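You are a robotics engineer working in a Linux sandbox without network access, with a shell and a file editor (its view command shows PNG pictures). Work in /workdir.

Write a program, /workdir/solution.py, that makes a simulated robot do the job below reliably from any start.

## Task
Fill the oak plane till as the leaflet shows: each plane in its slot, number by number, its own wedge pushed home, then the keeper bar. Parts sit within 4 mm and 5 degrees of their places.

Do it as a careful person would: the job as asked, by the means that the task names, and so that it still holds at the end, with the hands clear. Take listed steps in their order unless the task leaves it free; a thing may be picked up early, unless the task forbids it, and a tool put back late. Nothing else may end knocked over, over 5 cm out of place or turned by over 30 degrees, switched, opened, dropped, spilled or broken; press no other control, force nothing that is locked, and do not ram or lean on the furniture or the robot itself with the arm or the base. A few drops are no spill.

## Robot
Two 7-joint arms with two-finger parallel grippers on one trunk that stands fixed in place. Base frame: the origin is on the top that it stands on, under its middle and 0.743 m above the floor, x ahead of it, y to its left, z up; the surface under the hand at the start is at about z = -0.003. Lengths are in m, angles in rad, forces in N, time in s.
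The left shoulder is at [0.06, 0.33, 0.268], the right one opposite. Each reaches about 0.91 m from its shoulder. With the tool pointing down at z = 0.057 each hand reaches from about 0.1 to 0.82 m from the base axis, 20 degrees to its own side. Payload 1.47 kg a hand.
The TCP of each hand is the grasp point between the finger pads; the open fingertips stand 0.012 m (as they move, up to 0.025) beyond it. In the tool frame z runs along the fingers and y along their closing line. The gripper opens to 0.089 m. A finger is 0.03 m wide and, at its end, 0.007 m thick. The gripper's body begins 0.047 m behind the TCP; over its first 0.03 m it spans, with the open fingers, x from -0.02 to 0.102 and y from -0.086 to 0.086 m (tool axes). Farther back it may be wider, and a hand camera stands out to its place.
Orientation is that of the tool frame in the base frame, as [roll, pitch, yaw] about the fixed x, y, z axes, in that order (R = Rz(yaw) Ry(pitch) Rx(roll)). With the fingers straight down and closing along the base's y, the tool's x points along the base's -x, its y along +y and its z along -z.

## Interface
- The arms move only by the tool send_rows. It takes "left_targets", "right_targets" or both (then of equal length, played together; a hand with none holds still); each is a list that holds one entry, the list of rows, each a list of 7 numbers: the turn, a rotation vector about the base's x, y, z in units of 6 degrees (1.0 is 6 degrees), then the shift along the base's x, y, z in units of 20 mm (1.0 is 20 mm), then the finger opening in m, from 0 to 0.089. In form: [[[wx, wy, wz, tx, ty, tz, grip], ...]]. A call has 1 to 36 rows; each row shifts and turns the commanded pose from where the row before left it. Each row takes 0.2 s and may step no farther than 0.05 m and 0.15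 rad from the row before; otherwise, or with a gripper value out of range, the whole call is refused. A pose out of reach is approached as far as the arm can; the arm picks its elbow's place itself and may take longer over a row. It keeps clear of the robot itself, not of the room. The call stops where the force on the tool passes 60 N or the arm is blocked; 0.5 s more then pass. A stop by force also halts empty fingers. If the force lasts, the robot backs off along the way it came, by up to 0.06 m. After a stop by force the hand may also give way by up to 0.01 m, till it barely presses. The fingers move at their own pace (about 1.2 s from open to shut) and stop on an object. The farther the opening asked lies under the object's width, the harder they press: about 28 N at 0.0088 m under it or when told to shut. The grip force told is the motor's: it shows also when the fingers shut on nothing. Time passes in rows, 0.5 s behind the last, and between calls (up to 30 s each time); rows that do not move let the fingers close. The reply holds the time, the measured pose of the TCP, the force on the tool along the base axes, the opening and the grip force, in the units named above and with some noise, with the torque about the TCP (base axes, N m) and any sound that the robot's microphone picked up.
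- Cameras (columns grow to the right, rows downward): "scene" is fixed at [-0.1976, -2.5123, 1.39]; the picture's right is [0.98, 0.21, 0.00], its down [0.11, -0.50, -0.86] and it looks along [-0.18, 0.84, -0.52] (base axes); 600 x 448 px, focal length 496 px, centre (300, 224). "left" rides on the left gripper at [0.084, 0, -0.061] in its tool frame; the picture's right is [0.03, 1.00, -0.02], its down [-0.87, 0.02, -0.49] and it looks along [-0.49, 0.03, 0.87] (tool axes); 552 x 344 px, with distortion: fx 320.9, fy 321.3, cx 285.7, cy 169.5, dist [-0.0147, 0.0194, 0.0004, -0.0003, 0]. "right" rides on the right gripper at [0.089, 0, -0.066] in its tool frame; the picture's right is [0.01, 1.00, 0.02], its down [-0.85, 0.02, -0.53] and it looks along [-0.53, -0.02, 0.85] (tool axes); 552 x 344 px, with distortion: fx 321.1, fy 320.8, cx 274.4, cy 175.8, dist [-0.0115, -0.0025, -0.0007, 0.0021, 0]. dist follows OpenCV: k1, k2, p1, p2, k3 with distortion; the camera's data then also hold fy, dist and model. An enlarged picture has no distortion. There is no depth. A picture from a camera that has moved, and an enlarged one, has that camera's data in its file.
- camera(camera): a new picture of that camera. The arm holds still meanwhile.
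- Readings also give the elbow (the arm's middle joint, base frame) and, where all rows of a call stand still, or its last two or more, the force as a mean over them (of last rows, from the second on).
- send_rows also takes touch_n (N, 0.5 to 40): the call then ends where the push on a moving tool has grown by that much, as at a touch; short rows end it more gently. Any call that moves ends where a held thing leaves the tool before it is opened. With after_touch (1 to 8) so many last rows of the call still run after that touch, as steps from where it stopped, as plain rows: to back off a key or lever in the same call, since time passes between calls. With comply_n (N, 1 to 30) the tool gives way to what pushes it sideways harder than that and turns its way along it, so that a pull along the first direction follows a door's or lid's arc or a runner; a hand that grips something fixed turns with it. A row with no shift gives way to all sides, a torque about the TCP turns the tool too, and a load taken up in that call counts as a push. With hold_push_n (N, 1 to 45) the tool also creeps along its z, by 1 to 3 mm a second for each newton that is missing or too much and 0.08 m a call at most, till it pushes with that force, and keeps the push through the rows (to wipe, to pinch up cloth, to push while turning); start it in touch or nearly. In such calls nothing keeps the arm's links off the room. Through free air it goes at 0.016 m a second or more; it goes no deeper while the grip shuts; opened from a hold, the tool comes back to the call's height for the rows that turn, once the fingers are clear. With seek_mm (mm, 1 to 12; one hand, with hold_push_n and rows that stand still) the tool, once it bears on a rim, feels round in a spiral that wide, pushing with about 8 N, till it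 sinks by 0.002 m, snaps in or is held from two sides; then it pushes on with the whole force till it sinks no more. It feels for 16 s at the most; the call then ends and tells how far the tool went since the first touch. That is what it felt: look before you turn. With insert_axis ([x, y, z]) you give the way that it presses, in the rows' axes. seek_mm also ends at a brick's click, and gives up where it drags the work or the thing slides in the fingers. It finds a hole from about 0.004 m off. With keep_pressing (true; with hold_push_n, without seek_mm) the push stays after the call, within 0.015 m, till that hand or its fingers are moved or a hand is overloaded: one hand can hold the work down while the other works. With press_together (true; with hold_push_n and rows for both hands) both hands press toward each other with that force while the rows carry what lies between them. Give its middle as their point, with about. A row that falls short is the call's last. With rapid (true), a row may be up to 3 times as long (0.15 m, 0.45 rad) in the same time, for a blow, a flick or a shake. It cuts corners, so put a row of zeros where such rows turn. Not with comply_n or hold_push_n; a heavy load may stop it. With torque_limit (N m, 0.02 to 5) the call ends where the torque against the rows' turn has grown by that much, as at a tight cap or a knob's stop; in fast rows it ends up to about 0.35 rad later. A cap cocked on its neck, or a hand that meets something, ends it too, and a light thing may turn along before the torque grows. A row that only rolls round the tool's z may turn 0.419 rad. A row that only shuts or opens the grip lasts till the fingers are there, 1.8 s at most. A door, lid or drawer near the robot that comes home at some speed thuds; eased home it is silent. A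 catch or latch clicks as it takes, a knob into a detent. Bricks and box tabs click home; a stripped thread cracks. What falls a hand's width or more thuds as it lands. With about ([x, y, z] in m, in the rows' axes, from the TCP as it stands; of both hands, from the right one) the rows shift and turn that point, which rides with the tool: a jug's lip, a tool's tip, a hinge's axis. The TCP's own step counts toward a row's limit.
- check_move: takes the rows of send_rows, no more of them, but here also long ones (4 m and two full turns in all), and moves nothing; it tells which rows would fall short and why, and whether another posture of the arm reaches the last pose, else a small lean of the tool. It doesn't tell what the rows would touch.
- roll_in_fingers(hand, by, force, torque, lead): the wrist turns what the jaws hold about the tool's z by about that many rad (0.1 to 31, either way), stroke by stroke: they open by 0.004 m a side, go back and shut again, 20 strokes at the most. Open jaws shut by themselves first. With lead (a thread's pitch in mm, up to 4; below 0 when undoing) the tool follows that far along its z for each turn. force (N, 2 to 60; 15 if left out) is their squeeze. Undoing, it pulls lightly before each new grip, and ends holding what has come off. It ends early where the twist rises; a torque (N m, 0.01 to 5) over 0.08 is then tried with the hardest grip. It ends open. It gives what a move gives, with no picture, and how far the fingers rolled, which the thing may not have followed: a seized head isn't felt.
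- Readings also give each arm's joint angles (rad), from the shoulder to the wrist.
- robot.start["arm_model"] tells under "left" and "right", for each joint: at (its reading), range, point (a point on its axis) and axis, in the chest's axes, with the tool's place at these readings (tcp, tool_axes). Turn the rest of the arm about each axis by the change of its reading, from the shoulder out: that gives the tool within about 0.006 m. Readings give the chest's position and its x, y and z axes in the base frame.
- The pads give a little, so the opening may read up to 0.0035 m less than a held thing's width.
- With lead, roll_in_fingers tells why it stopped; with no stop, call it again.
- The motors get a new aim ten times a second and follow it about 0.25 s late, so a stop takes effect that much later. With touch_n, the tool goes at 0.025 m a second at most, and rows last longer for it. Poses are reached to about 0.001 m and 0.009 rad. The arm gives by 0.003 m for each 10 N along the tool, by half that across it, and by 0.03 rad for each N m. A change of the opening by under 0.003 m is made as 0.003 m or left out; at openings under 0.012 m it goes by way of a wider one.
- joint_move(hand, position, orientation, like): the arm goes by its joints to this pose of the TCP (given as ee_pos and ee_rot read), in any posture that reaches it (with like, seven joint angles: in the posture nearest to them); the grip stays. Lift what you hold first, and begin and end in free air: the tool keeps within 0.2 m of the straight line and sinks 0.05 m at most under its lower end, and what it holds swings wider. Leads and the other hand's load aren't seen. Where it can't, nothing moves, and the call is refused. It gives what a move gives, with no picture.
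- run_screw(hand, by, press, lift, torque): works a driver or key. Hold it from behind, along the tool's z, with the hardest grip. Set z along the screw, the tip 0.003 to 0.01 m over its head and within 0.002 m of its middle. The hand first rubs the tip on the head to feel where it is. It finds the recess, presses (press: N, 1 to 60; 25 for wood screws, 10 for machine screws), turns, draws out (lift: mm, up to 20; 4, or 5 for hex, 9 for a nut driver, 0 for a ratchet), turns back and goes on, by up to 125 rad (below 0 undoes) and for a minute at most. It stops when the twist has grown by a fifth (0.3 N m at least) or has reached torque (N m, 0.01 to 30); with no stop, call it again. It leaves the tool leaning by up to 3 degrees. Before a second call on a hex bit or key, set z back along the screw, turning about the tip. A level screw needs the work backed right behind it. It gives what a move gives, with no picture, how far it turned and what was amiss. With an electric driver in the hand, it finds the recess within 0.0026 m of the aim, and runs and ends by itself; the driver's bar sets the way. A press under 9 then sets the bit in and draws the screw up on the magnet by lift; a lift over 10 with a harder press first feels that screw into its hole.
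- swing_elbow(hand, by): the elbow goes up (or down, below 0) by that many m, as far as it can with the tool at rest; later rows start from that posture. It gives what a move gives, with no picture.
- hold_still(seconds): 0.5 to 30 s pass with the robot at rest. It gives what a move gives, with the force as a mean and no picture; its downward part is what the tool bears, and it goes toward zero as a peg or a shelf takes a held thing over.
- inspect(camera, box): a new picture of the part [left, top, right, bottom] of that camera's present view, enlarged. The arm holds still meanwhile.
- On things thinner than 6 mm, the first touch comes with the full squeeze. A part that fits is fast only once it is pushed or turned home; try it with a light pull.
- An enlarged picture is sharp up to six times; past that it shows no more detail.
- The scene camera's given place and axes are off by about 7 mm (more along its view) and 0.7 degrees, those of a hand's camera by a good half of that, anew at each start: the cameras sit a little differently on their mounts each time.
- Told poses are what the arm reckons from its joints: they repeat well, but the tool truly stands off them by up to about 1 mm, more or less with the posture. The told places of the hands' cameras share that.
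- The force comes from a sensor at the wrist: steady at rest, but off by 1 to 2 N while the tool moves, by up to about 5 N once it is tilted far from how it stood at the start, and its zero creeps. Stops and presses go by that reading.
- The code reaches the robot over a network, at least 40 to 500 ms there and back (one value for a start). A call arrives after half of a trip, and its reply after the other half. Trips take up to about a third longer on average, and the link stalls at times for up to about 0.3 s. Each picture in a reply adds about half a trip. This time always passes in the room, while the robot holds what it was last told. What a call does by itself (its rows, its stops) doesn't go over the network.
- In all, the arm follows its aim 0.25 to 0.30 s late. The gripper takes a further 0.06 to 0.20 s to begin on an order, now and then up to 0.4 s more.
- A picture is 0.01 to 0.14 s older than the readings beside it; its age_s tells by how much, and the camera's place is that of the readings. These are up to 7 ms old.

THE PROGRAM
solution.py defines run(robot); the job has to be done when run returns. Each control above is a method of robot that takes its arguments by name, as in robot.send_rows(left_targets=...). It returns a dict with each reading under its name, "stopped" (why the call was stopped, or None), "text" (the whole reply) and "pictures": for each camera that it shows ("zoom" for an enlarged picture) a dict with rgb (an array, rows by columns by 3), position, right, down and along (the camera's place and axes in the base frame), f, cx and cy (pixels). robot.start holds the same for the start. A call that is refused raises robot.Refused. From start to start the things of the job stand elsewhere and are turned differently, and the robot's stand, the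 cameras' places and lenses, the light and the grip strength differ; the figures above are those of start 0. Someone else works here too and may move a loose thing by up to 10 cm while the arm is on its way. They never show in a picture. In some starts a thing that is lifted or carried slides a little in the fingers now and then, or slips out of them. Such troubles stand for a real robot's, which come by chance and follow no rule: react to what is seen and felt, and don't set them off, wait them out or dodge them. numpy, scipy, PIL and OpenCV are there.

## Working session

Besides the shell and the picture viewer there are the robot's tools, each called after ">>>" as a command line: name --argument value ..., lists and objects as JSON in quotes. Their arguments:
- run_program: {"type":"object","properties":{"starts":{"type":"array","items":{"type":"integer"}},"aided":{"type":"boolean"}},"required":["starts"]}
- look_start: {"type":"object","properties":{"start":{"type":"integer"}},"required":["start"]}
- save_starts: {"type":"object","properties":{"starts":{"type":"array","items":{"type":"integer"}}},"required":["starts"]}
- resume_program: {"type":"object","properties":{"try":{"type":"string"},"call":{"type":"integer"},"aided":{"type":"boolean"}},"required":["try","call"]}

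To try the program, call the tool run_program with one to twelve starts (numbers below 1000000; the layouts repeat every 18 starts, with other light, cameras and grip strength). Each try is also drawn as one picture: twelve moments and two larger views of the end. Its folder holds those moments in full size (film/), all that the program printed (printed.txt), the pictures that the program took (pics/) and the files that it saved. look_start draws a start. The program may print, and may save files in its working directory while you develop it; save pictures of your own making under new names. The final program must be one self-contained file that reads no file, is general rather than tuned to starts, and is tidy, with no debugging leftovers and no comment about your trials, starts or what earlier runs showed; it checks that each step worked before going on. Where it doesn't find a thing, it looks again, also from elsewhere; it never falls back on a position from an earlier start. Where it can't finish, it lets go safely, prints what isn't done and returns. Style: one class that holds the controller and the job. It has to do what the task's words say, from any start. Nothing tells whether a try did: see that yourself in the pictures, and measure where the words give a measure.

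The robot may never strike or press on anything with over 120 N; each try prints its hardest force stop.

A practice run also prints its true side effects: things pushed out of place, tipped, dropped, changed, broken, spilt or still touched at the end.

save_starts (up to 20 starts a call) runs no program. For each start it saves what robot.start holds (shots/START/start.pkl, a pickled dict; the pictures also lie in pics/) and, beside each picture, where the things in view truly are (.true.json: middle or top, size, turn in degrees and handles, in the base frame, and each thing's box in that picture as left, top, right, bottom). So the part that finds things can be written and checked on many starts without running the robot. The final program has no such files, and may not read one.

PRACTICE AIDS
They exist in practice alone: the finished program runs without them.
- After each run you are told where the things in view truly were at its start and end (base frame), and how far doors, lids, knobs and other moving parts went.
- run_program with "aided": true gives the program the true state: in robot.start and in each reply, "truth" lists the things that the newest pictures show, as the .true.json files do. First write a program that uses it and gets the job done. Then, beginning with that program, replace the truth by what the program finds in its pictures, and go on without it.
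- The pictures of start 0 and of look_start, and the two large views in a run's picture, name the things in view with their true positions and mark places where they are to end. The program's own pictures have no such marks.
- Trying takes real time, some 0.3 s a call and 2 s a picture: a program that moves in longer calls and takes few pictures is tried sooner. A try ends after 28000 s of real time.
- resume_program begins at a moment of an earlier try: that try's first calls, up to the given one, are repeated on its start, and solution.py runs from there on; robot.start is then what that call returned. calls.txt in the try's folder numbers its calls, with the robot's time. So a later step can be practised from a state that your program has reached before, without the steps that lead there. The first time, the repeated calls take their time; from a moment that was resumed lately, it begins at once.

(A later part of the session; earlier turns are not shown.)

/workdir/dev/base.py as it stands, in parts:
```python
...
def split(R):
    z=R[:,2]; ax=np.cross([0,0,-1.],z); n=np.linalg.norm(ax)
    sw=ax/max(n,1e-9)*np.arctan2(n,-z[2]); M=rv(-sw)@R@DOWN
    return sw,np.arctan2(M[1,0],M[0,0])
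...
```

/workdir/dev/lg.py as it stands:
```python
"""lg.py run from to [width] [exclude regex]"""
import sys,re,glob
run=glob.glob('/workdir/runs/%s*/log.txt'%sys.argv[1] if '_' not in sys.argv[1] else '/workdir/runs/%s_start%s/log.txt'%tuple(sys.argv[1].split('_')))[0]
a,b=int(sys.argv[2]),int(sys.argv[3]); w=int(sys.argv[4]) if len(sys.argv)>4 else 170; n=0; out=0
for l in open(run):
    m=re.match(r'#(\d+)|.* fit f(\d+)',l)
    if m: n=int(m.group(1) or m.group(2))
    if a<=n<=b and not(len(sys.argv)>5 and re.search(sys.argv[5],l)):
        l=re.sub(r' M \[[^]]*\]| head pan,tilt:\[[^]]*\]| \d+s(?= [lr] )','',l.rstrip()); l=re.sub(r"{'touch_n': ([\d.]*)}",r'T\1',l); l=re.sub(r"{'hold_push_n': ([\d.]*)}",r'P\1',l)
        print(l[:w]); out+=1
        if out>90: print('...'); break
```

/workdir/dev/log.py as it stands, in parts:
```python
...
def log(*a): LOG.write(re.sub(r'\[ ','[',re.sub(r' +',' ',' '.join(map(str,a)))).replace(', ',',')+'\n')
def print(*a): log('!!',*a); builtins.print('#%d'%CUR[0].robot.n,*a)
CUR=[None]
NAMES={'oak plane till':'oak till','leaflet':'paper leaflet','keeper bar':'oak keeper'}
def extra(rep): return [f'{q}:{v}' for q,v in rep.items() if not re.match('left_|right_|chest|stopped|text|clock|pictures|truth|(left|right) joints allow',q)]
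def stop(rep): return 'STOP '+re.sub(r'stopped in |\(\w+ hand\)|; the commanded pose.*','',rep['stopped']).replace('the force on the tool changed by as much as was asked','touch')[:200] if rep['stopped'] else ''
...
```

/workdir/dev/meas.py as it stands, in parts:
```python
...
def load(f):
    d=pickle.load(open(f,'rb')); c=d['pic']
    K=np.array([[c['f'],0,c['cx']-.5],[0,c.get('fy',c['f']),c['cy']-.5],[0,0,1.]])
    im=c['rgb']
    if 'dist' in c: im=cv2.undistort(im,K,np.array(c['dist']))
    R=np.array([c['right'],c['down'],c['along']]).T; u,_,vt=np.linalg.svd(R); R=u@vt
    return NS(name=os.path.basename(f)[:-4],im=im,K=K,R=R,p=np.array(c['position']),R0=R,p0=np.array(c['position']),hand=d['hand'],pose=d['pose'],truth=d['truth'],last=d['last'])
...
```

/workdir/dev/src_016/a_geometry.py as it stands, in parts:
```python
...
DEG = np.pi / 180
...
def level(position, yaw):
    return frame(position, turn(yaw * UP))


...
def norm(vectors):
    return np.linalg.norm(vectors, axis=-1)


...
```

>>> run_program --starts '[11,12,13,14,15,16,17]' --aided true

```text
start 11: the program ran to its end; ended at 286 s after 135 calls; force stops 0; side effects: none; picture: runs/018_start11/film.png
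truly, at the start (base frame, m): black plane middle [0.358, 0.244, 0.031], turned 1.0 degrees; black wedge middle [0.305, -0.288, 0.015], turned -168.0 degrees; orange plane middle [0.36, 0.362, 0.031], turned 0.0 degrees; orange wedge middle [0.278, -0.161, 0.015], turned -168.0 degrees; cream plane middle [0.239, 0.524, 0.031], turned -2.0 degrees; cream wedge middle [0.315, -0.33, 0.015], turned -168.0 degrees; red plane middle [0.243, 0.411, 0.031], turned -173.0 degrees; red wedge middle [0.296, -0.246, 0.015], turned -168.0 degrees; brown plane middle [0.275, 0.305, 0.031], turned -180.0 degrees; brown wedge middle [0.416, -0.233, 0.007], turned 110.0 degrees; keeper bar middle [0.382, -0.453, 0.002], turned -18.0 degrees; leaflet middle [0.583, 0.061, 0.127], turned -87.0 degrees; oak plane till middle [0.287, 0.046, 0.054], turned -87.0 degrees; wedge rest middle [0.294, -0.246, 0.001], turned -78.0 degrees
truly, at the end (base frame, m): black plane middle [0.284, 0.161, 0.053], turned -177.0 degrees; black wedge middle [0.305, -0.288, 0.015], turned -168.0 degrees; orange plane middle [0.288, 0.114, 0.053], turned -177.0 degrees; orange wedge middle [0.278, -0.161, 0.015], turned -168.0 degrees; cream plane middle [0.229, 0.47, 0.011], turned 0.0 degrees; cream wedge middle [0.315, -0.33, 0.015], turned -168.0 degrees; red plane middle [0.243, 0.408, 0.031], turned -177.0 degrees; red wedge middle [0.296, -0.246, 0.015], turned -168.0 degrees; brown plane middle [0.275, 0.305, 0.031], turned -180.0 degrees; brown wedge middle [0.416, -0.233, 0.007], turned 110.0 degrees; keeper bar middle [0.382, -0.453, 0.002], turned -18.0 degrees
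#95 Trouble: the cream plane slipped out of the left hand.
#104 Trouble: there is no way to hold the cream plane.
#109 Trouble: there is no way to hold the cream plane.
#114 Trouble: there is no way to hold the cream plane.
#119 Trouble: there is no way to hold the cream plane.
#124 Trouble: there is no way to hold the cream plane.
#129 Trouble: there is no way to hold the cream plane.
#134 Trouble: there is no way to hold the cream plane.
#135 Not in place: cream plane, red plane, brown plane, black wedge, orange wedge, cream wedge, red wedge, brown wedge, oak keeper.
calls 135 clock 286

start 12: the program ran to its end; ended at 825 s after 428 calls; force stops 3, the hardest at 67 N; side effects: none; picture: runs/018_start12/film.png
truly, at the start (base frame, m): black plane middle [0.236, 0.474, 0.03], turned 178.0 degrees; black wedge middle [0.339, -0.196, 0.015], turned 179.0 degrees; orange plane middle [0.247, 0.531, 0.03], turned 168.0 degrees; orange wedge middle [0.341, -0.061, 0.015], turned 179.0 degrees; cream plane middle [0.377, 0.656, 0.03], turned -21.0 degrees; cream wedge middle [0.34, -0.106, 0.015], turned 179.0 degrees; red plane middle [0.284, 0.311, 0.03], turned 177.0 degrees; red wedge middle [0.338, -0.241, 0.015], turned 179.0 degrees; brown plane middle [0.372, 0.401, 0.03], turned 16.0 degrees; brown wedge middle [0.339, -0.151, 0.015], turned 179.0 degrees; keeper bar middle [0.363, -0.342, 0.002], turned 20.0 degrees; leaflet middle [0.571, 0.066, 0.127], turned -92.0 degrees; oak plane till middle [0.324, 0.125, 0.053], turned -92.0 degrees; wedge rest middle [0.337, -0.151, 0.002], turned -91.0 degrees
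truly, at the end (base frame, m): black plane middle [0.332, 0.237, 0.052], turned 179.0 degrees; orange plane middle [0.331, 0.191, 0.052], turned 179.0 degrees; orange wedge middle [0.317, 0.191, 0.095], turned 179.0 degrees; cream plane middle [0.33, 0.141, 0.052], turned 179.0 degrees; cream wedge middle [0.318, 0.141, 0.091], turned 180.0 degrees; red plane middle [0.328, 0.085, 0.052], turned 179.0 degrees; red wedge middle [0.316, 0.085, 0.091], turned 180.0 degrees; brown plane middle [0.327, 0.023, 0.052], turned 179.0 degrees; brown wedge middle [0.315, 0.023, 0.091], turned -180.0 degrees; keeper bar middle [0.363, -0.342, 0.002], turned 20.0 degrees
#221 Trouble: the right arm didn't get there: it fell short.
#239 Trouble: the right arm didn't get there: it fell short.
#257 Trouble: the right arm didn't get there: it fell short.
#376 Trouble: the left arm didn't get there: it fell short.
#383 Trouble: the left arm didn't get there: it fell short.
#390 Trouble: the left arm didn't get there: it fell short.
#397 Trouble: the left arm didn't get there: it fell short.
#404 Trouble: the left arm didn't get there: it fell short.
#411 Trouble: the left arm didn't get there: it fell short.
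#418 Trouble: the left arm didn't get there: it fell short.
#425 Trouble: the left arm didn't get there: it fell short.
#428 Not in place: brown wedge, oak keeper.
calls 428 clock 825

start 13: the program ran to its end; ended at 961 s after 411 calls; force stops 0; side effects: none; picture: runs/018_start13/film.png
truly, at the start (base frame, m): black plane middle [0.366, 0.308, 0.03], turned 173.0 degrees; black wedge middle [0.305, -0.343, 0.014], turned -173.0 degrees; orange plane middle [0.283, 0.202, 0.03], turned 170.0 degrees; orange wedge middle [0.291, -0.221, 0.014], turned -173.0 degrees; cream plane middle [0.329, 0.5, 0.03], turned -132.0 degrees; cream wedge middle [0.42, -0.358, 0.005], turned 81.0 degrees; red plane middle [0.361, 0.379, 0.03], turned -173.0 degrees; red wedge middle [0.295, -0.262, 0.014], turned -173.0 degrees; brown plane middle [0.384, 0.255, 0.03], turned 173.0 degrees; brown wedge middle [0.3, -0.302, 0.014], turned -173.0 degrees; keeper bar middle [0.402, -0.525, 0.001], turned -164.0 degrees; leaflet middle [0.612, -0.004, 0.126], turned -97.0 degrees; oak plane till middle [0.335, -0.014, 0.053], turned -95.0 degrees
truly, at the end (base frame, m): black plane middle [0.349, 0.102, 0.052], turned 175.0 degrees; black wedge middle [0.336, 0.103, 0.093], turned 175.0 degrees; orange plane middle [0.345, 0.055, 0.052], turned 175.0 degrees; orange wedge middle [0.333, 0.057, 0.093], turned 175.0 degrees; cream plane middle [0.34, 0.002, 0.052], turned 175.0 degrees; cream wedge middle [0.327, 0.003, 0.094], turned 175.0 degrees; red plane middle [0.333, -0.055, 0.052], turned 175.0 degrees; red wedge middle [0.321, -0.054, 0.093], turned 175.0 degrees; brown plane middle [0.33, -0.119, 0.052], turned 176.0 degrees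; brown wedge middle [0.499, -0.32, 0.014], turned 150.0 degrees; keeper bar middle [0.402, -0.525, 0.001], turned -164.0 degrees
#323 Trouble: the fingers didn't get round the brown wedge.
#343 Trouble: the brown plane isn't where it was.
#355 Trouble: the fingers didn't get round the brown wedge.
#362 Trouble: there is no way to hold the brown wedge.
#369 Trouble: there is no way to hold the brown wedge.
#376 Trouble: there is no way to hold the brown wedge.
#383 Trouble: there is no way to hold the brown wedge.
#403 Trouble: the brown plane isn't where it was.
#411 Not in place: brown wedge, oak keeper.
calls 411 clock 961

start 14: the program ran to its end; ended at 538 s after 282 calls; force stops 0; side effects: none; picture: runs/018_start14/film.png
truly, at the start (base frame, m): black plane middle [0.119, 0.545, 0.029], turned -148.0 degrees; black wedge middle [0.525, -0.263, 0.007], turned -109.0 degrees; orange plane middle [0.312, 0.225, 0.029], turned -169.0 degrees; orange wedge middle [0.344, -0.156, 0.015], turned -5.0 degrees; cream plane middle [0.383, 0.387, 0.029], turned -168.0 degrees; cream wedge middle [0.34, -0.201, 0.015], turned -5.0 degrees; red plane middle [0.316, 0.311, 0.029], turned -179.0 degrees; brown plane middle [0.201, 0.451, 0.029], turned -165.0 degrees; brown wedge middle [0.336, -0.245, 0.015], turned -5.0 degrees; keeper bar middle [0.347, -0.44, 0.003], turned -167.0 degrees; oak plane till middle [0.347, 0.051, 0.05], turned -84.0 degrees; leaflet middle [0.611, 0.108, 0.128], turned -84.0 degrees; wedge rest middle [0.333, -0.245, 0.003], turned -95.0 degrees
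truly, at the end (base frame, m): black plane middle [0.344, 0.156, 0.049], turned -174.0 degrees; black wedge middle [0.333, 0.155, 0.086], turned -174.0 degrees; orange plane middle [0.349, 0.114, 0.049], turned -174.0 degrees; orange wedge middle [0.338, 0.113, 0.086], turned -174.0 degrees; cream plane middle [0.355, 0.066, 0.049], turned -174.0 degrees; cream wedge middle [0.344, 0.064, 0.086], turned -172.0 degrees; red plane middle [0.359, 0.013, 0.049], turned -174.0 degrees; red wedge middle [0.328, -0.334, 0.015], turned -5.0 degrees; brown plane middle [0.365, -0.044, 0.049], turned -174.0 degrees; brown wedge middle [0.336, -0.245, 0.015], turned -5.0 degrees; keeper bar middle [0.347, -0.44, 0.003], turned -167.0 degrees
#230 Trouble: the left arm didn't get there: it fell short.
#237 Trouble: the left arm didn't get there: it fell short.
#244 Trouble: the left arm didn't get there: it fell short.
#251 Trouble: the left arm didn't get there: it fell short.
#258 Trouble: the left arm didn't get there: it fell short.
#265 Trouble: the left arm didn't get there: it fell short.
#272 Trouble: the left arm didn't get there: it fell short.
#279 Trouble: the left arm didn't get there: it fell short.
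#282 Not in place: cream wedge, red wedge, brown wedge, oak keeper.
calls 282 clock 538

start 15: the program ran to its end; ended at 655 s after 356 calls; force stops 0; side effects: none; picture: runs/018_start15/film.png
truly, at the start (base frame, m): black plane middle [0.347, 0.22, 0.029], turned -178.0 degrees; orange plane middle [0.297, 0.272, 0.029], turned -172.0 degrees; cream plane middle [0.28, 0.534, 0.029], turned -155.0 degrees; cream wedge middle [0.438, -0.244, 0.005], turned -101.0 degrees; red plane middle [0.214, 0.412, 0.029], turned 173.0 degrees; red wedge middle [0.321, -0.265, 0.013], turned -171.0 degrees; brown plane middle [0.299, 0.337, 0.029], turned 6.0 degrees; keeper bar middle [0.462, -0.411, 0.0], turned 14.0 degrees; leaflet middle [0.596, -0.023, 0.125], turned -86.0 degrees; oak plane till middle [0.328, 0.02, 0.052], turned -85.0 degrees
truly, at the end (base frame, m): black plane middle [0.322, 0.134, 0.051], turned -175.0 degrees; black wedge middle [0.309, 0.133, 0.091], turned -175.0 degrees; orange plane middle [0.325, 0.088, 0.051], turned -175.0 degrees; orange wedge middle [0.313, 0.088, 0.091], turned -175.0 degrees; cream plane middle [0.33, 0.036, 0.051], turned -175.0 degrees; cream wedge middle [0.318, 0.034, 0.091], turned -175.0 degrees; red plane middle [0.336, -0.021, 0.051], turned -175.0 degrees; red wedge middle [0.324, -0.022, 0.091], turned -175.0 degrees; brown plane middle [0.342, -0.083, 0.051], turned -175.0 degrees; brown wedge middle [0.33, -0.084, 0.091], turned -175.0 degrees; keeper bar middle [0.403, 0.027, 0.095], turned 95.0 degrees
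truly, parts that move: flat brown box inner wall turns from 90 (shut) to 0 (open) degrees: -0 at the start, -0 to -0 on the way, -0 at the end; flat brown box front wall turns from 90 (shut) to 0 (open) degrees: -0 at the start, -0 to -0 on the way, -0 at the end
#356 The till is filled.
calls 356 clock 655

start 16: the program ran to its end; ended at 666 s after 266 calls; force stops 1, the hardest at 61 N; side effects: none; picture: runs/018_start16/film.png
truly, at the start (base frame, m): black plane middle [0.26, 0.484, 0.029], turned 180.0 degrees; black wedge middle [0.563, -0.06, 0.005], turned -180.0 degrees; orange plane middle [0.333, 0.423, 0.029], turned 17.0 degrees; cream plane middle [0.247, 0.631, 0.029], turned 171.0 degrees; cream wedge middle [0.47, -0.169, 0.005], turned -145.0 degrees; red plane middle [0.358, 0.734, 0.029], turned -2.0 degrees; red wedge middle [0.282, -0.049, 0.013], turned -165.0 degrees; brown plane middle [0.112, 0.539, 0.029], turned 0.0 degrees; keeper bar middle [0.403, -0.271, 0.0], turned 15.0 degrees; wedge rest middle [0.28, -0.049, 0.0], turned -75.0 degrees; oak plane till middle [0.31, 0.24, 0.052], turned -83.0 degrees; leaflet middle [0.593, 0.301, 0.125], turned -80.0 degrees
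truly, at the end (base frame, m): black plane middle [0.301, 0.355, 0.051], turned -173.0 degrees; black wedge middle [0.289, 0.353, 0.091], turned -173.0 degrees; orange plane middle [0.306, 0.308, 0.051], turned -173.0 degrees; orange wedge middle [0.261, 0.034, 0.013], turned -165.0 degrees; cream plane middle [0.311, 0.256, 0.051], turned -173.0 degrees; cream wedge middle [0.47, -0.169, 0.005], turned -145.0 degrees; red plane middle [0.319, 0.2, 0.051], turned -174.0 degrees; red wedge middle [0.282, -0.049, 0.013], turned -165.0 degrees; brown plane middle [0.325, 0.137, 0.051], turned -174.0 degrees; brown wedge middle [0.271, -0.007, 0.013], turned -165.0 degrees; keeper bar middle [0.403, -0.271, 0.0], turned 15.0 degrees
truly, parts that move: flat brown box inner wall turns from 90 (shut) to 0 (open) degrees: -0 at the start, -0 to -0 on the way, -0 at the end; flat brown box front wall turns from 90 (shut) to 0 (open) degrees: -0 at the start, -0 to -0 on the way, -0 at the end; flat brown box wall top turns from 90 (shut) to 0 (open) degrees: -0 at the start, -0 to -0 on the way, -0 at the end; flat brown box left front ear turns from 90 (shut) to 0 (open) degrees: -0 at the start, -0 to -0 on the way, -0 at the end
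#190 Trouble: the black wedge doesn't sit in its place.
#218 Trouble: there is no way to hold the black wedge.
#223 Trouble: there is no way to hold the black wedge.
#228 Trouble: there is no way to hold the black wedge.
#249 Trouble: there is no way to hold the black wedge.
#255 Trouble: there is no way to hold the black wedge.
#260 Trouble: there is no way to hold the black wedge.
#265 Trouble: there is no way to hold the black wedge.
#266 Not in place: black wedge, orange wedge, cream wedge, red wedge, brown wedge, oak keeper.
calls 266 clock 666

start 17: the program ran to its end; ended at 1023 s after 543 calls; force stops 0; side effects: none; picture: runs/018_start17/film.png
truly, at the start (base frame, m): black plane middle [0.337, 0.261, 0.027], turned -8.0 degrees; black wedge middle [0.427, -0.314, 0.003], turned -144.0 degrees; orange plane middle [0.253, 0.496, 0.027], turned -140.0 degrees; orange wedge middle [0.275, -0.184, 0.012], turned 174.0 degrees; cream plane middle [0.373, 0.385, 0.027], turned 175.0 degrees; cream wedge middle [0.257, -0.359, 0.012], turned 174.0 degrees; red plane middle [0.33, 0.181, 0.027], turned -6.0 degrees; red wedge middle [0.266, -0.272, 0.012], turned 174.0 degrees; brown plane middle [0.317, 0.317, 0.027], turned -12.0 degrees; brown wedge middle [0.271, -0.228, 0.012], turned 174.0 degrees; keeper bar middle [0.235, -0.482, -0.001], turned 19.0 degrees; leaflet middle [0.558, -0.015, 0.124], turned -92.0 degrees; oak plane till middle [0.289, 0.002, 0.049], turned -96.0 degrees
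truly, at the end (base frame, m): black plane middle [0.303, 0.113, 0.048], turned 174.0 degrees; black wedge middle [0.291, 0.114, 0.088], turned 174.0 degrees; orange plane middle [0.3, 0.069, 0.048], turned 174.0 degrees; orange wedge middle [0.288, 0.07, 0.088], turned 175.0 degrees; cream plane middle [0.295, 0.017, 0.048], turned 174.0 degrees; cream wedge middle [0.283, 0.018, 0.088], turned 174.0 degrees; red plane middle [0.289, -0.038, 0.048], turned 174.0 degrees; red wedge middle [0.277, -0.037, 0.088], turned 174.0 degrees; brown plane middle [0.283, -0.099, 0.048], turned 174.0 degrees; brown wedge middle [0.271, -0.098, 0.088], turned 174.0 degrees; keeper bar middle [0.363, -0.005, 0.092], turned 84.0 degrees
truly, parts that move: flat brown box inner wall turns from 90 (shut) to 0 (open) degrees: -0 at the start, -0 to -0 on the way, -0 at the end
#74 Trouble: the orange plane slipped out of the left hand.
#167 Trouble: the red plane slipped out of the left hand.
#297 Trouble: the orange wedge won't enter its mortise.
#311 Trouble: the left arm has no free way.
#364 Trouble: the cream wedge slipped out of the right hand.
#381 Trouble: the fingers didn't get round the cream wedge.
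#400 Trouble: the cream wedge slipped out of the right hand.
#543 The till is filled.
calls 543 clock 1022
```

```bash
cd /workdir && python3 dev/lg.py 017_10 46 66 200 'swing|reg |aim_cam'; echo; python3 dev/lg.py 017_10 138 146 200 'swing|reg |aim_cam'; echo; python3 dev/lg.py 016_2 110 114 200 'swing|reg |aim_cam'; echo;  python3 dev/lg.py 017_9 180 226 200 'swing|reg |aim_cam|TRUE' | awk 'NR<10 || NR>32'
```

```text
#46 l set_fingers<pick 1 [269.7 494.2 480.1] [179.9 -0.1 80.1] F [-0.1,-0.1,0.0] g 24.0 0
#48 l pick<fetch 6 [321.6 330.8 174.8] [179.9 0. 0.3] F [-0.3,-0.1,0.2] g 24.0 0
 fit f0049_black_plane pick share 0.79 of 47 change [-0.3 -0.7 0.1 0. 0. -0.1] ERR [-0.8 -0.3 0.3] 0.3
#50 l close_on<pick 5 [320.3 329.9 115.1] [179.9 0. 0.4] F [0.0,-0.1,0.2] g 24.0 0
#51 l close_on<pick 4 T6 [321.5 329.9 78.8] [180. 0. 0.3] F [-0.4,-0.1,1.1] g 24.0 0 STOP row 4 : touch
#52 l close_on<pick 3 [320.9 329.3 115. ] [179.9 -0.1 0.3] F [-0.1,0.0,-0.2] g 24.0 0
!! Trouble: the fingers didn't get round the black plane.
== black plane 1 #52
 find black plane 1.03 0.90 0.86 0.85 0.74 -> 1.03 (0.84 of 128; 0.47) [321.3 330.3 -1.6 0. 0. 0.2] ERR [-0.7 0.3 -0. ] 0.2
 grip left (0,0,13,3,0) open 6
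#59 l set_fingers<pick 1 [325.9 227.6 188.7] [-179.9 -37.7 90. ] F [-0.1,-0.2,0.3] g 24.8 0
#61 l pick<fetch 3 [321.4 330.6 174.2] [-180. 0.2 0.1] F [0.1,-0.1,0.0] g 24.8 0
 fit f0062_black_plane pick share 0.79 of 47 change [0.1 -0.5 0.1 0. 0. 0. ] ERR [-0.5 -0.2 0.1] 0.3
#63 l close_on<pick 5 [320.8 330.3 113.9] [-180. 0.3 0.1] F [-0.1,-0.1,-0.1] g 24.8 0
#64 l close_on<pick 4 T6 [321.7 330.1 78.6] [-179.9 0.2 0.1] F [0.0,-0.1,0.7] g 24.8 0 STOP row 4 : touch
#65 l close_on<pick 3 [321.1 329.5 114.3] [179.8 -0.2 0.6] F [0.0,-0.1,0.0] g 24.8 0
!! Trouble: the fingers didn't get round the black plane.
== black plane 2 #65

#139 l pick<fetch 3 [321.3 330.4 174.8] [-179.9 0. 0.3] F [0.0,0.5,0.0] g 25.2 0
 fit f0140_black_plane pick share 0.81 of 47 change [0.5 -0.5 0.1 0. 0. 0. ] ERR [-0.2 -0.2 0.1] 0.3
#141 l close_on<pick 5 [321.2 330.2 114.5] [-179.9 0.1 0.3] F [0.1,0.5,0.1] g 25.2 0
#142 l close_on<pick 4 T6 [322.2 330.5 78.5] [-179.8 0. 0.4] F [-0.3,0.3,1.0] g 25.2 0 STOP row 4 : touch
#143 l set_fingers<close_on 1 [322.1 330.5 78.6] [-179.8 0. 0.4] F [0.1,0.7,-0.1] g 18.4 28
#144 l pick<fetch 4 [321. 329.7 118.4] [-179.9 0. 0.4] F [0.1,0.3,-1.3] g 18.4 28
 TRUE black plane [0.32,0.33,0.07] -180.0 0 [0.038,0.101] by [-2. 0. 40.]
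#145 l go<put_in 5 [320.7 329.6 203.3] [-179.9 0. 0.3] F [0.1,0.4,-1.4] g 18.4 28
 TRUE black plane [0.32,0.33,0.155] -180.0 0 [0.123,0.186] by [0. 0. 85.]
#146 l go<put_in 8 [353.5 103.6 203.5] [179.7 -0.1 6.4] F [0.2,0.5,-1.2] g 18.4 28
 TRUE black plane [0.353,0.103,0.155] -174.0 1 [0.123,0.187] by [33. -227. 0.]

#110 l close_on<pick 5 [275.5 243.4 109.9] [180. 0. 15.4] F [-0.2,0.4,0.0] g 42.5 0
 MOVED red plane [0.288,0.282,0.031] 18.0 0 [-0.001,0.062] by [12. 39. 0.]
#111 l close_on<pick 4 T6 [275.5 243.4 69.8] [180. 0. 15.4] F [0.0,0.1,0.1] g 42.5 0
 MOVED red plane [0.298,0.312,0.031] 19.0 0 [-0.001,0.062] by [10. 30. 0.]
#112 l set_fingers<close_on 1 [275.5 243.4 69.8] [180. 0. 15.4] F [0.1,0.2,-0.1] g 0.0 23
#113 l set_fingers<close_on 1 [275.5 243.4 69.7] [180. 0. 15.4] F [0.0,0.0,-0.1] g 42.5 0
#114 l close_on<pick 4 [275.9 243.3 109.8] [180. -0.1 15.4] F [0.1,0.2,-0.2] g 42.5 0
!! Trouble: the fingers didn't get round the red plane.
== red plane 1 #114

#180 r let_go<put_in 5 [316.6 127.9 195.9] [-179.9 4.8 0.1] F [-0.1,-0.3,-0.6] g 15.0 0
 fit f0181_oak_till measure_place share 0.74 of 305 change [1.2 0.8 0.1 0. 0. -0.2] ERR [-1.2 0. -0.8] -0.2
 fit f0181_black_plane measure_place share 0.83 of 48 change [-1.1 0.4 -0. 0. 0. 0.1] ERR [-1.9 -0.2 -0.7] -0.3
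 fit f0181_black_wedge seat share 0.81 of 43 change [4.5 -0.1 1.6 0. 0.8 0. ] ERR [-0.6 -1.2 -1.4] 0.8
 off place [-4.8 -0.1 1.6 0. 0.8 0. ]
#183 l set_fingers<press 1 [328.8 227.6 272.9] [180. 25.9 74.5] F [-0.4,1.0,2.3] g 0.0 22
#185 l go<press 9 [263.8 128.6 168.1] [-179.8 -35.1 -0.4] F [0.1,0.3,-0.4] g 0.0 23
#186 l press<install 18 T40 [280.8 123.4 151.4] [179.4 -35.6 -0.1] F [-15.9,2.7,23.8] g 0.0 22
 MOVED black plane [0.339,0.128,0.046] 179.0 2 [0.012,0.08] by [5. -1. 0.]
 MOVED black plane [0.343,0.129,0.046] 178.0 0 [0.013,0.08] by [0. 2. -1.]
 MOVED black wedge [0.332,0.129,0.084] 179.0 55 [0.029,0.138] by [0. 4. 0.]
!! Trouble: the left arm didn't get there: it fell short.
#195 l set_fingers<let_go 1 [265.3 133.1 159.3] [-179.7 -34.7 -0.5] F [0.2,0.4,-0.7] g 8.0 0
#196 l let_go<empty_hands 5 [265.4 133.3 219.2] [-179.7 -34.7 -0.5] F [-0.1,0.0,-0.7] g 8.0 0
== black wedge 2 #196
#197 l set_fingers<press 1 [265.4 133.3 219.2] [-179.7 -34.8 -0.5] F [0.0,0.2,-0.7] g 0.0 23
#199 l go<press 6 [263.8 129. 168. ] [-180. -35.2 -0.3] F [0.1,0.2,-0.6] g 0.0 22
#200 l press<install 18 T40 [281.5 125.9 147.7] [179.6 -35.7 -0.3] F [-13.0,2.2,15.8] g 0.0 22
 MOVED black plane [0.346,0.128,0.046] 178.0 1 [0.012,0.08] by [3. -1. 0.]
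 MOVED black wedge [0.334,0.127,0.084] -179.0 55 [0.029,0.138] by [2. -2. 0.]
 MOVED orange plane [0.343,0.085,0.046] 178.0 0 [0.013,0.08] by [2. 0. 0.]
 MOVED oak till [0.337,0.022,0.047] -93.0 0 [-0.008,0.102] by [2. 0. 0.]
#201 l press<install 3 [265.9 132. 160.4] [-179.7 -34.9 -0.4] F [-0.1,0.5,-0.8] g 0.0 23
 MOVED black plane [0.346,0.128,0.046] 178.0 0 [0.013,0.08] by [0. 0. 0.]
!! Trouble: the left arm didn't get there: it fell short.
#202 l set_fingers<let_go 1 [265.6 131.9 160.9] [-179.7 -34.9 -0.4] F [0.4,0.2,-0.8] g 8.0 0
#203 l let_go<empty_hands 6 [265.5 131.8 221.2] [-179.8 -34.9 -0.4] F [0.1,0.2,-1.0] g 8.0 0
== black wedge 3 #203
#204 l set_fingers<press 1 [265.6 131.8 221.1] [-179.8 -34.9 -0.4] F [0.1,0.3,-0.8] g 0.0 23
#206 l go<press 6 [263.8 129.3 168.1] [-179.7 -34.9 -0.4] F [0.1,0.5,-0.6] g 0.0 23
#207 l press<install 18 T40 [281.8 125.9 146.6] [-180. -35.5 -0.4] F [-11.4,2.8,14.3] g 0.0 22
 MOVED black plane [0.347,0.128,0.046] 177.0 1 [0.012,0.08] by [1. 0. 0.]
 MOVED black wedge [0.336,0.127,0.084] -180.0 55 [0.029,0.138] by [2. -1. 0.]
#208 l press<install 3 [265.5 131.6 162.1] [-179.8 -35. -0.4] F [0.2,0.4,-0.7] g 0.0 23
 MOVED black plane [0.347,0.128,0.046] 177.0 0 [0.013,0.08] by [0. 0. 0.]
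!! Trouble: the left arm didn't get there: it fell short.
#209 l set_fingers<let_go 1 [265.5 131.5 162.1] [-179.8 -34.9 -0.4] F [0.4,0.5,-0.7] g 8.0 0
#210 l let_go<empty_hands 5 [265.1 132. 222.4] [-179.8 -34.9 -0.4] F [0.0,0.2,-0.9] g 8.0 0
== black wedge 4 #210
#211 l set_fingers<press 1 [265.2 132. 222.3] [-179.8 -35. -0.4] F [0.0,0.2,-0.8] g 0.0 23
#213 l go<press 6 [263.9 129. 168.6] [-179.8 -35. -0.4] F [0.3,0.4,-0.2] g 0.0 23
#214 l press<install 18 T40 [282.5 126.1 145.9] [179.9 -35.5 -0.4] F [-8.7,1.9,12.0] g 0.0 22
 MOVED black plane [0.349,0.128,0.046] 177.0 1 [0.012,0.08] by [2. 0. 0.]
 MOVED black wedge [0.338,0.127,0.084] 180.0 55 [0.029,0.138] by [2. -1. 0.]
 MOVED orange plane [0.346,0.084,0.046] 177.0 0 [0.013,0.08] by [2. 0. 0.]
#215 l press<install 3 [265. 131.4 162.6] [-179.8 -35. -0.4] F [0.4,0.5,-0.9] g 0.0 23
 MOVED black plane [0.349,0.128,0.046] 177.0 0 [0.013,0.08] by [0. 0. 0.]
!! Trouble: the left arm didn't get there: it fell short.
#216 l set_fingers<let_go 1 [264.9 131.4 163. ] [-179.8 -35. -0.4] F [0.1,0.2,-1.1] g 8.0 0
#217 l let_go<empty_hands 5 [264.7 131.8 222.8] [-179.8 -34.9 -0.4] F [0.1,0.5,-0.8] g 8.0 0
== black wedge 5 #217
#218 l set_fingers<press 1 [264.9 131.6 223.2] [-179.8 -35. -0.4] F [0.1,0.4,-0.8] g 0.0 22
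#220 l go<press 6 [264.3 129.4 167.9] [-179.8 -35. -0.4] F [0.3,0.3,-0.5] g 0.0 23
#221 l press<install 18 T40 [281.6 126.6 144.7] [179.8 -35.4 -0.4] F [-9.6,1.7,10.7] g 0.0 22
 MOVED black plane [0.35,0.127,0.046] 177.0 2 [0.012,0.08] by [1. -1. 0.]
 MOVED black wedge [0.338,0.126,0.084] -180.0 55 [0.029,0.138] by [0. -2. 0.]
#222 l press<install 3 [264.9 130.7 163.8] [-179.9 -35. -0.4] F [0.2,0.5,-0.4] g 0.0 23
 MOVED black plane [0.35,0.128,0.046] 177.0 0 [0.013,0.08] by [0. 1. 0.]
 MOVED black wedge [0.338,0.128,0.084] 178.0 55 [0.029,0.138] by [0. 2. 0.]
 fit f0226_oak_till measure_place share 0.60 of 338 change [7.3 -0.8 0.1 0. 0. -2. ] ERR [-3.9 -0.9 -0.8] 0.8
 fit f0226_black_plane measure_place share 0.51 of 52 change [0.2 0.1 -0. 0. 0. -0.1] ERR [-6.7 -0.4 -0.6] 0.7
 fit f0226_black_wedge seat share 0.48 of 48 change [0.4 0. -0.1 0. -0.1 -0. ] ERR [-16.4 0.1 13.6] -0.3
!! Trouble: the black wedge doesn't sit in its place.
== black wedge 6 #226
```

```bash
cd /workdir && cat > dev/wstat.py <<'EOF'
import sys,re,glob,pickle
from off import *
for run in sys.argv[1:]:
  for d in sorted(glob.glob('/workdir/runs/%s_start*'%run),key=lambda d:int(d.split('start')[1])):
    L=open(d+'/log.txt').read().splitlines(); out=[]
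    for i,l in enumerate(L):
        m=re.search(r'fit (f\d+_(\w+)_wedge) seat share ([\d.]+)',l)
        if m:
            D=pickle.load(open(d+'/'+m.group(1)+'.pkl','rb')); T=D['truth']; w,p=T[m.group(2)+' wedge'],T[m.group(2)+' plane']; s=D['state']['scale']
            r=(np.subtract(w['centre'],p['centre']))@level([0,0,0],(p['yaw']+180)*DEG)[:3,:3]*1e3/s
            along=r[0]*np.cos(55*DEG)-r[2]*np.sin(55*DEG)
            off=re.search(r'\[(\S+) (\S+) (\S+)',L[i+1]) if 'off place' in L[i+1] else None
            F=[x for x in L[max(0,i-22):i] if re.search('(drive|press).* {.touch',x)]
            f=np.array(eval(re.search(r' F (\[.*?\])',F[-1]).group(1))) if F else np.zeros(3)
            out.append('%s %.1f/%s F%.0f%s'%(m.group(2)[:2],along,off and '%.1f'%float(off.group(1)),norm(f),('P' if 'press' in F[-1] else '')+('s' if 'STOP' in F[-1] else '') if F else ''))
    print(d.split('/')[-1],*out,sep=' | ')
EOF
cd dev; python3 wstat.py 016 017 018
```

```text
016_start0 | bl -38.3/0.5 F19 | or -38.3/1.5 F3s | cr -38.9/0.8 F1s | re -38.3/0.9 F2s | br -38.9/1.1 F1s
016_start1 | bl -37.6/0.4 F19 | or -37.6/0.4 F1s | cr -37.6/1.9 F3s | re -37.6/0.6 F4s | br -37.6/1.0 F2s
016_start2 | bl -37.7/0.9 F1s | or -37.7/0.9 F2s | cr -37.7/0.7 F2s | re -37.6/0.4 F2s | br -37.7/0.9 F2s
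016_start3 | bl -38.2/0.9 F1s | or -38.2/1.0 F1s | cr -37.7/1.3 F1s | re -37.7/1.3 F2s | br -37.7/0.6 F1s
017_start4 | bl -37.8/1.0 F1s | or -37.8/0.2 F25 | cr -37.8/0.3 F2s | re -37.9/0.6 F2s | br -37.8/0.7 F2s
017_start5 | bl -37.5/-0.3 F1s | or -38.0/0.3 F5s | cr -37.5/0.0 F2s
017_start6 | bl -37.9/0.3 F1s | or -37.9/0.1 F2s | cr -37.9/0.5 F1s | re -37.9/0.6 F5s | br -37.9/0.2 F2s
017_start7 | bl -37.8/1.1 F2s | or -37.8/0.8 F2s | cr -37.8/0.4 F2s | re -37.8/1.5 F3s | br -37.8/0.8 F3s
017_start8 | bl -37.7/0.4 F21 | or -37.7/0.7 F1s | cr -37.7/1.4 F1s | re -37.7/0.7 F2s | br -37.7/0.8 F4s
017_start9 | bl -43.9/-4.8 F13 | bl -38.6/None F14P
017_start10 | bl -38.7/1.2 F22 | or -38.0/1.0 F2s | cr -38.6/1.2 F17 | re -38.6/0.7 F1s | br -38.6/1.1 F2s
018_start11
018_start12 | bl -94.5/-58.2 F2s | bl -36.9/0.2 F6Ps | or -46.3/-5.6 F1s | or -45.5/-14.1 F1Ps | or -45.5/-5.7 F3Ps | or -43.4/-2.9 F4Ps | or -41.8/-1.1 F1Ps | cr -95.1/-58.4 F3s | cr -37.5/0.7 F3Ps | re -95.1/-58.3 F3s | re -37.5/0.3 F6Ps | br -43.9/-4.9 F2s
018_start13 | bl -38.2/0.1 F2s | or -37.7/1.5 F2s | cr -39.0/0.4 F1s | re -38.2/0.8 F1s
018_start14 | bl -37.8/0.7 F2s | or -38.4/0.9 F1s | cr -47.8/-8.0 F0s
018_start15 | bl -38.0/0.1 F2s | or -37.5/1.4 F2s | cr -37.5/1.0 F2s | re -37.5/0.5 F2s | br -37.5/1.5 F3s
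018_start16 | bl -91.7/-55.8 F3s | bl -37.6/None F4Ps
018_start17 | bl -38.2/-0.0 F3s | or -38.2/1.0 F1s | cr -38.2/1.1 F20 | re -38.2/0.7 F15 | br -38.2/0.9 F15
```

```bash
cd /workdir && python3 dev/lg.py 017_9 168 180 170 'swing|reg |aim_cam'; echo; python3 dev/lg.py 018_16 172 190 170 'swing|reg |aim_cam'
```

```text
 fit f0170_oak_till measure_place share 0.72 of 466 change [-0.3 -0.9 -0.7 0. 0. 0.3] ERR [-1.2 -0.8 -0.8] -0.2
 fit f0170_black_plane measure_place share 0.77 of 82 change [2. 0.1 -0.1 0. 0. 0. ] ERR [0.2 -0.3 -0.6] -0.1
 fit f0170_black_wedge in_hand share 0.83 of 50 change [-0.2 0.2 0. 0. 0.3 0.1] ERR [-0.8 -0.2 0.2] -0.5
#171 r line_up<enter 4 [275.2 127.7 196.8] [179.9 4.4 -0.1] F [0.1,-0.2,-0.7] g 8.0 28
 TRUE black wedge [0.287,0.128,0.138] -180.0 54 [0.084,0.193] by [3. -1. -21.]
 fit f0173_oak_till measure_place share 0.72 of 474 change [-1.2 -0. -0.2 0. 0. 0.2] ERR [-2.4 -0.8 -0.9] -0.0
 fit f0173_black_plane measure_place share 0.78 of 80 change [-0.2 0. -0. 0. 0. -0.1] ERR [-1.4 -0.3 -0.8] -0.1
 fit f0173_black_wedge in_hand share 0.83 of 53 change [0.5 -0.1 -0.7 0. -0.1 0. ] ERR [-0.8 -0.4 -0.1] -0.2
#174 r line_up<enter 3 [274.4 128.2 196.4] [179.9 4.5 -0.1] F [-0.1,0.0,-0.4] g 8.0 28
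#175 r enter<put_in 14 T6 [279.5 128.4 188.3] [179.9 4.5 -0.1] F [-0.2,-0.3,-0.1] g 8.0 28 STOP row 11 : touch
 TRUE black wedge [0.291,0.128,0.13] 180.0 54 [0.076,0.184] by [5. -1. -8.]
#176 r enter<put_in 3 [277.5 127.9 190.2] [179.8 4.3 -0.1] F [0.9,-0.2,-3.4] g 8.0 28
 MOVED black plane [0.331,0.128,0.048] 180.0 0 [0.014,0.082] by [-2. 0. 2.]
 TRUE black wedge [0.289,0.128,0.132] 180.0 54 [0.078,0.186] by [-2. 0. 2.]
#177 r drive<put_in 23 T22 [314.8 130.8 139.8] [-180. 4.9 0.3] F [-6.7,-1.9,10.7] g 8.0 28
 MOVED black plane [0.334,0.129,0.046] 180.0 1 [0.013,0.08] by [3. 1. -2.]
 TRUE black wedge [0.32,0.13,0.089] 179.0 56 [0.034,0.144] by [31. 2. -43.]
 MOVED brown plane [0.333,-0.074,0.046] 180.0 0 [0.013,0.08] by [2. 1. 0.]
#178 r drive<put_in 1 [314.7 130.2 139.6] [-179.9 4.8 0.1] F [-3.6,-1.0,6.1] g 8.0 28
 MOVED black plane [0.334,0.129,0.046] 180.0 0 [0.013,0.08] by [0. 0. 0.]
#179 r set_fingers<let_go 1 [314.6 130.2 139.6] [-180. 4.8 0.1] F [-0.1,0.0,-0.1] g 15.0 0
#180 r let_go<put_in 5 [316.6 127.9 195.9] [-179.9 4.8 0.1] F [-0.1,-0.3,-0.6] g 15.0 0

#172 l line_up<enter 3 [233.8 345.8 211.7] [-179.8 4.6 6.9] F [0.2,-0.2,0.1] g 8.4 27
 TRUE black wedge [0.247,0.348,0.149] -173.0 54 [0.091,0.208] by [0. 1. -1.]
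#173 l enter<put_in 14 T6 [239.9 347.1 203.7] [179.9 4.5 6.9] F [1.0,0.1,0.4] g 8.4 27 STOP row 10 : touch
 TRUE black wedge [0.253,0.349,0.141] -173.0 54 [0.083,0.2] by [6. 1. -8.]
#174 l enter<put_in 3 [237.2 347. 205.5] [179.8 4.2 6.8] F [2.3,0.3,-3.3] g 8.4 27
 MOVED black plane [0.298,0.354,0.054] -173.0 1 [0.017,0.091] by [-1. 0. 3.]
 TRUE black wedge [0.251,0.349,0.144] -173.0 54 [0.086,0.202] by [-2. 0. 3.]
#175 l drive<put_in 24 T22 [240.7 347.1 201.6] [179.8 4.5 6.9] F [1.5,0.2,-2.4] g 8.4 27 STOP row 4 : touch
 MOVED black plane [0.298,0.354,0.052] -173.0 1 [0.015,0.089] by [0. 0. -2.]
 TRUE black wedge [0.254,0.349,0.139] -173.0 55 [0.081,0.198] by [3. 0. -5.]
#176 l drive<put_in 1 [240.4 346.7 201.7] [179.9 4.4 6.9] F [2.2,0.2,-0.9] g 8.4 27
#177 l set_fingers<let_go 1 [240.2 347.5 201.7] [179.8 4.4 6.8] F [0.2,-0.2,0.0] g 16.0 0
 MOVED black plane [0.298,0.354,0.051] -173.0 0 [0.015,0.087] by [0. 0. -1.]
#178 l let_go<put_in 6 [239.9 347. 261.9] [179.8 4.3 6.8] F [0.7,0.6,0.6] g 16.0 0
 fit f0179_oak_till measure_place share 0.76 of 112 change [0.1 -0.8 0.1 0. 0. -0.4] ERR [-0.6 0.2 -0.3] -0.3
 fit f0179_black_plane measure_place share 0.83 of 49 change [-1.2 0.1 0. 0. 0. -0. ] ERR [-0.8 -0. -0.2] -0.4
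 fit f0179_black_wedge seat share 0.79 of 63 change [-1. 0.3 2.3 -0. 0.5 -0. ] ERR [0.3 0.3 -1. ] -0.4
 off place [-55.8 0.3 2.3 -0. 0.5 -0. ]
#181 l set_fingers<press 1 [240.1 347.1 261.8] [179.8 4.4 6.8] F [0.3,0.3,0.4] g 0.0 22
#183 l go<press 5 [215.1 344.4 228.4] [-180. -5. 6.5] F [0.0,-0.5,0.6] g 0.0 22
#184 l press<install 22 T40 [239.2 346.4 204.6] [-180. -5.2 6.5] F [-10.5,-0.8,22.5] g 0.0 21
 MOVED black plane [0.301,0.355,0.051] -173.0 0 [0.015,0.087] by [3. 1. 0.]
 MOVED black wedge [0.268,0.35,0.126] -172.0 57 [0.066,0.185] by [13. 1. -13.]
#185 l press<install 22 T40 [260.4 349.3 169.4] [180. -4. 6.5] F [-1.3,-0.2,3.4] g 0.0 21 STOP row 22 : the force on the tool passed its limit at 61 N (the readings are f
 MOVED black wedge [0.288,0.353,0.091] -173.0 55 [0.033,0.15] by [20. 3. -35.]
#186 l press<install 7 [214.9 344.8 227.1] [180. -4.9 6.5] F [0.8,0.3,0.3] g 0.0 22 stops so far:1,the hardest at 61 N
 fit f0190_oak_till measure_place share 0.62 of 335 change [-0.3 -2.2 0.2 0. 0. 0.4] ERR [-0.9 -2.1 -0.1] 0.2
 fit f0190_black_plane measure_place share 0.65 of 54 change [-0.8 0.3 -0. 0. 0. 0.1] ERR [-5.8 -2.6 0. ] 0.1
 fit f0190_black_wedge seat share 0.40 of 48 change [3.7 -0. 0.4 -0. 0.2 -0. ] ERR [-11.8 -2.1 9.7] 0.1
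!! Trouble: the black wedge doesn't sit in its place.
== black wedge 1 #190
```

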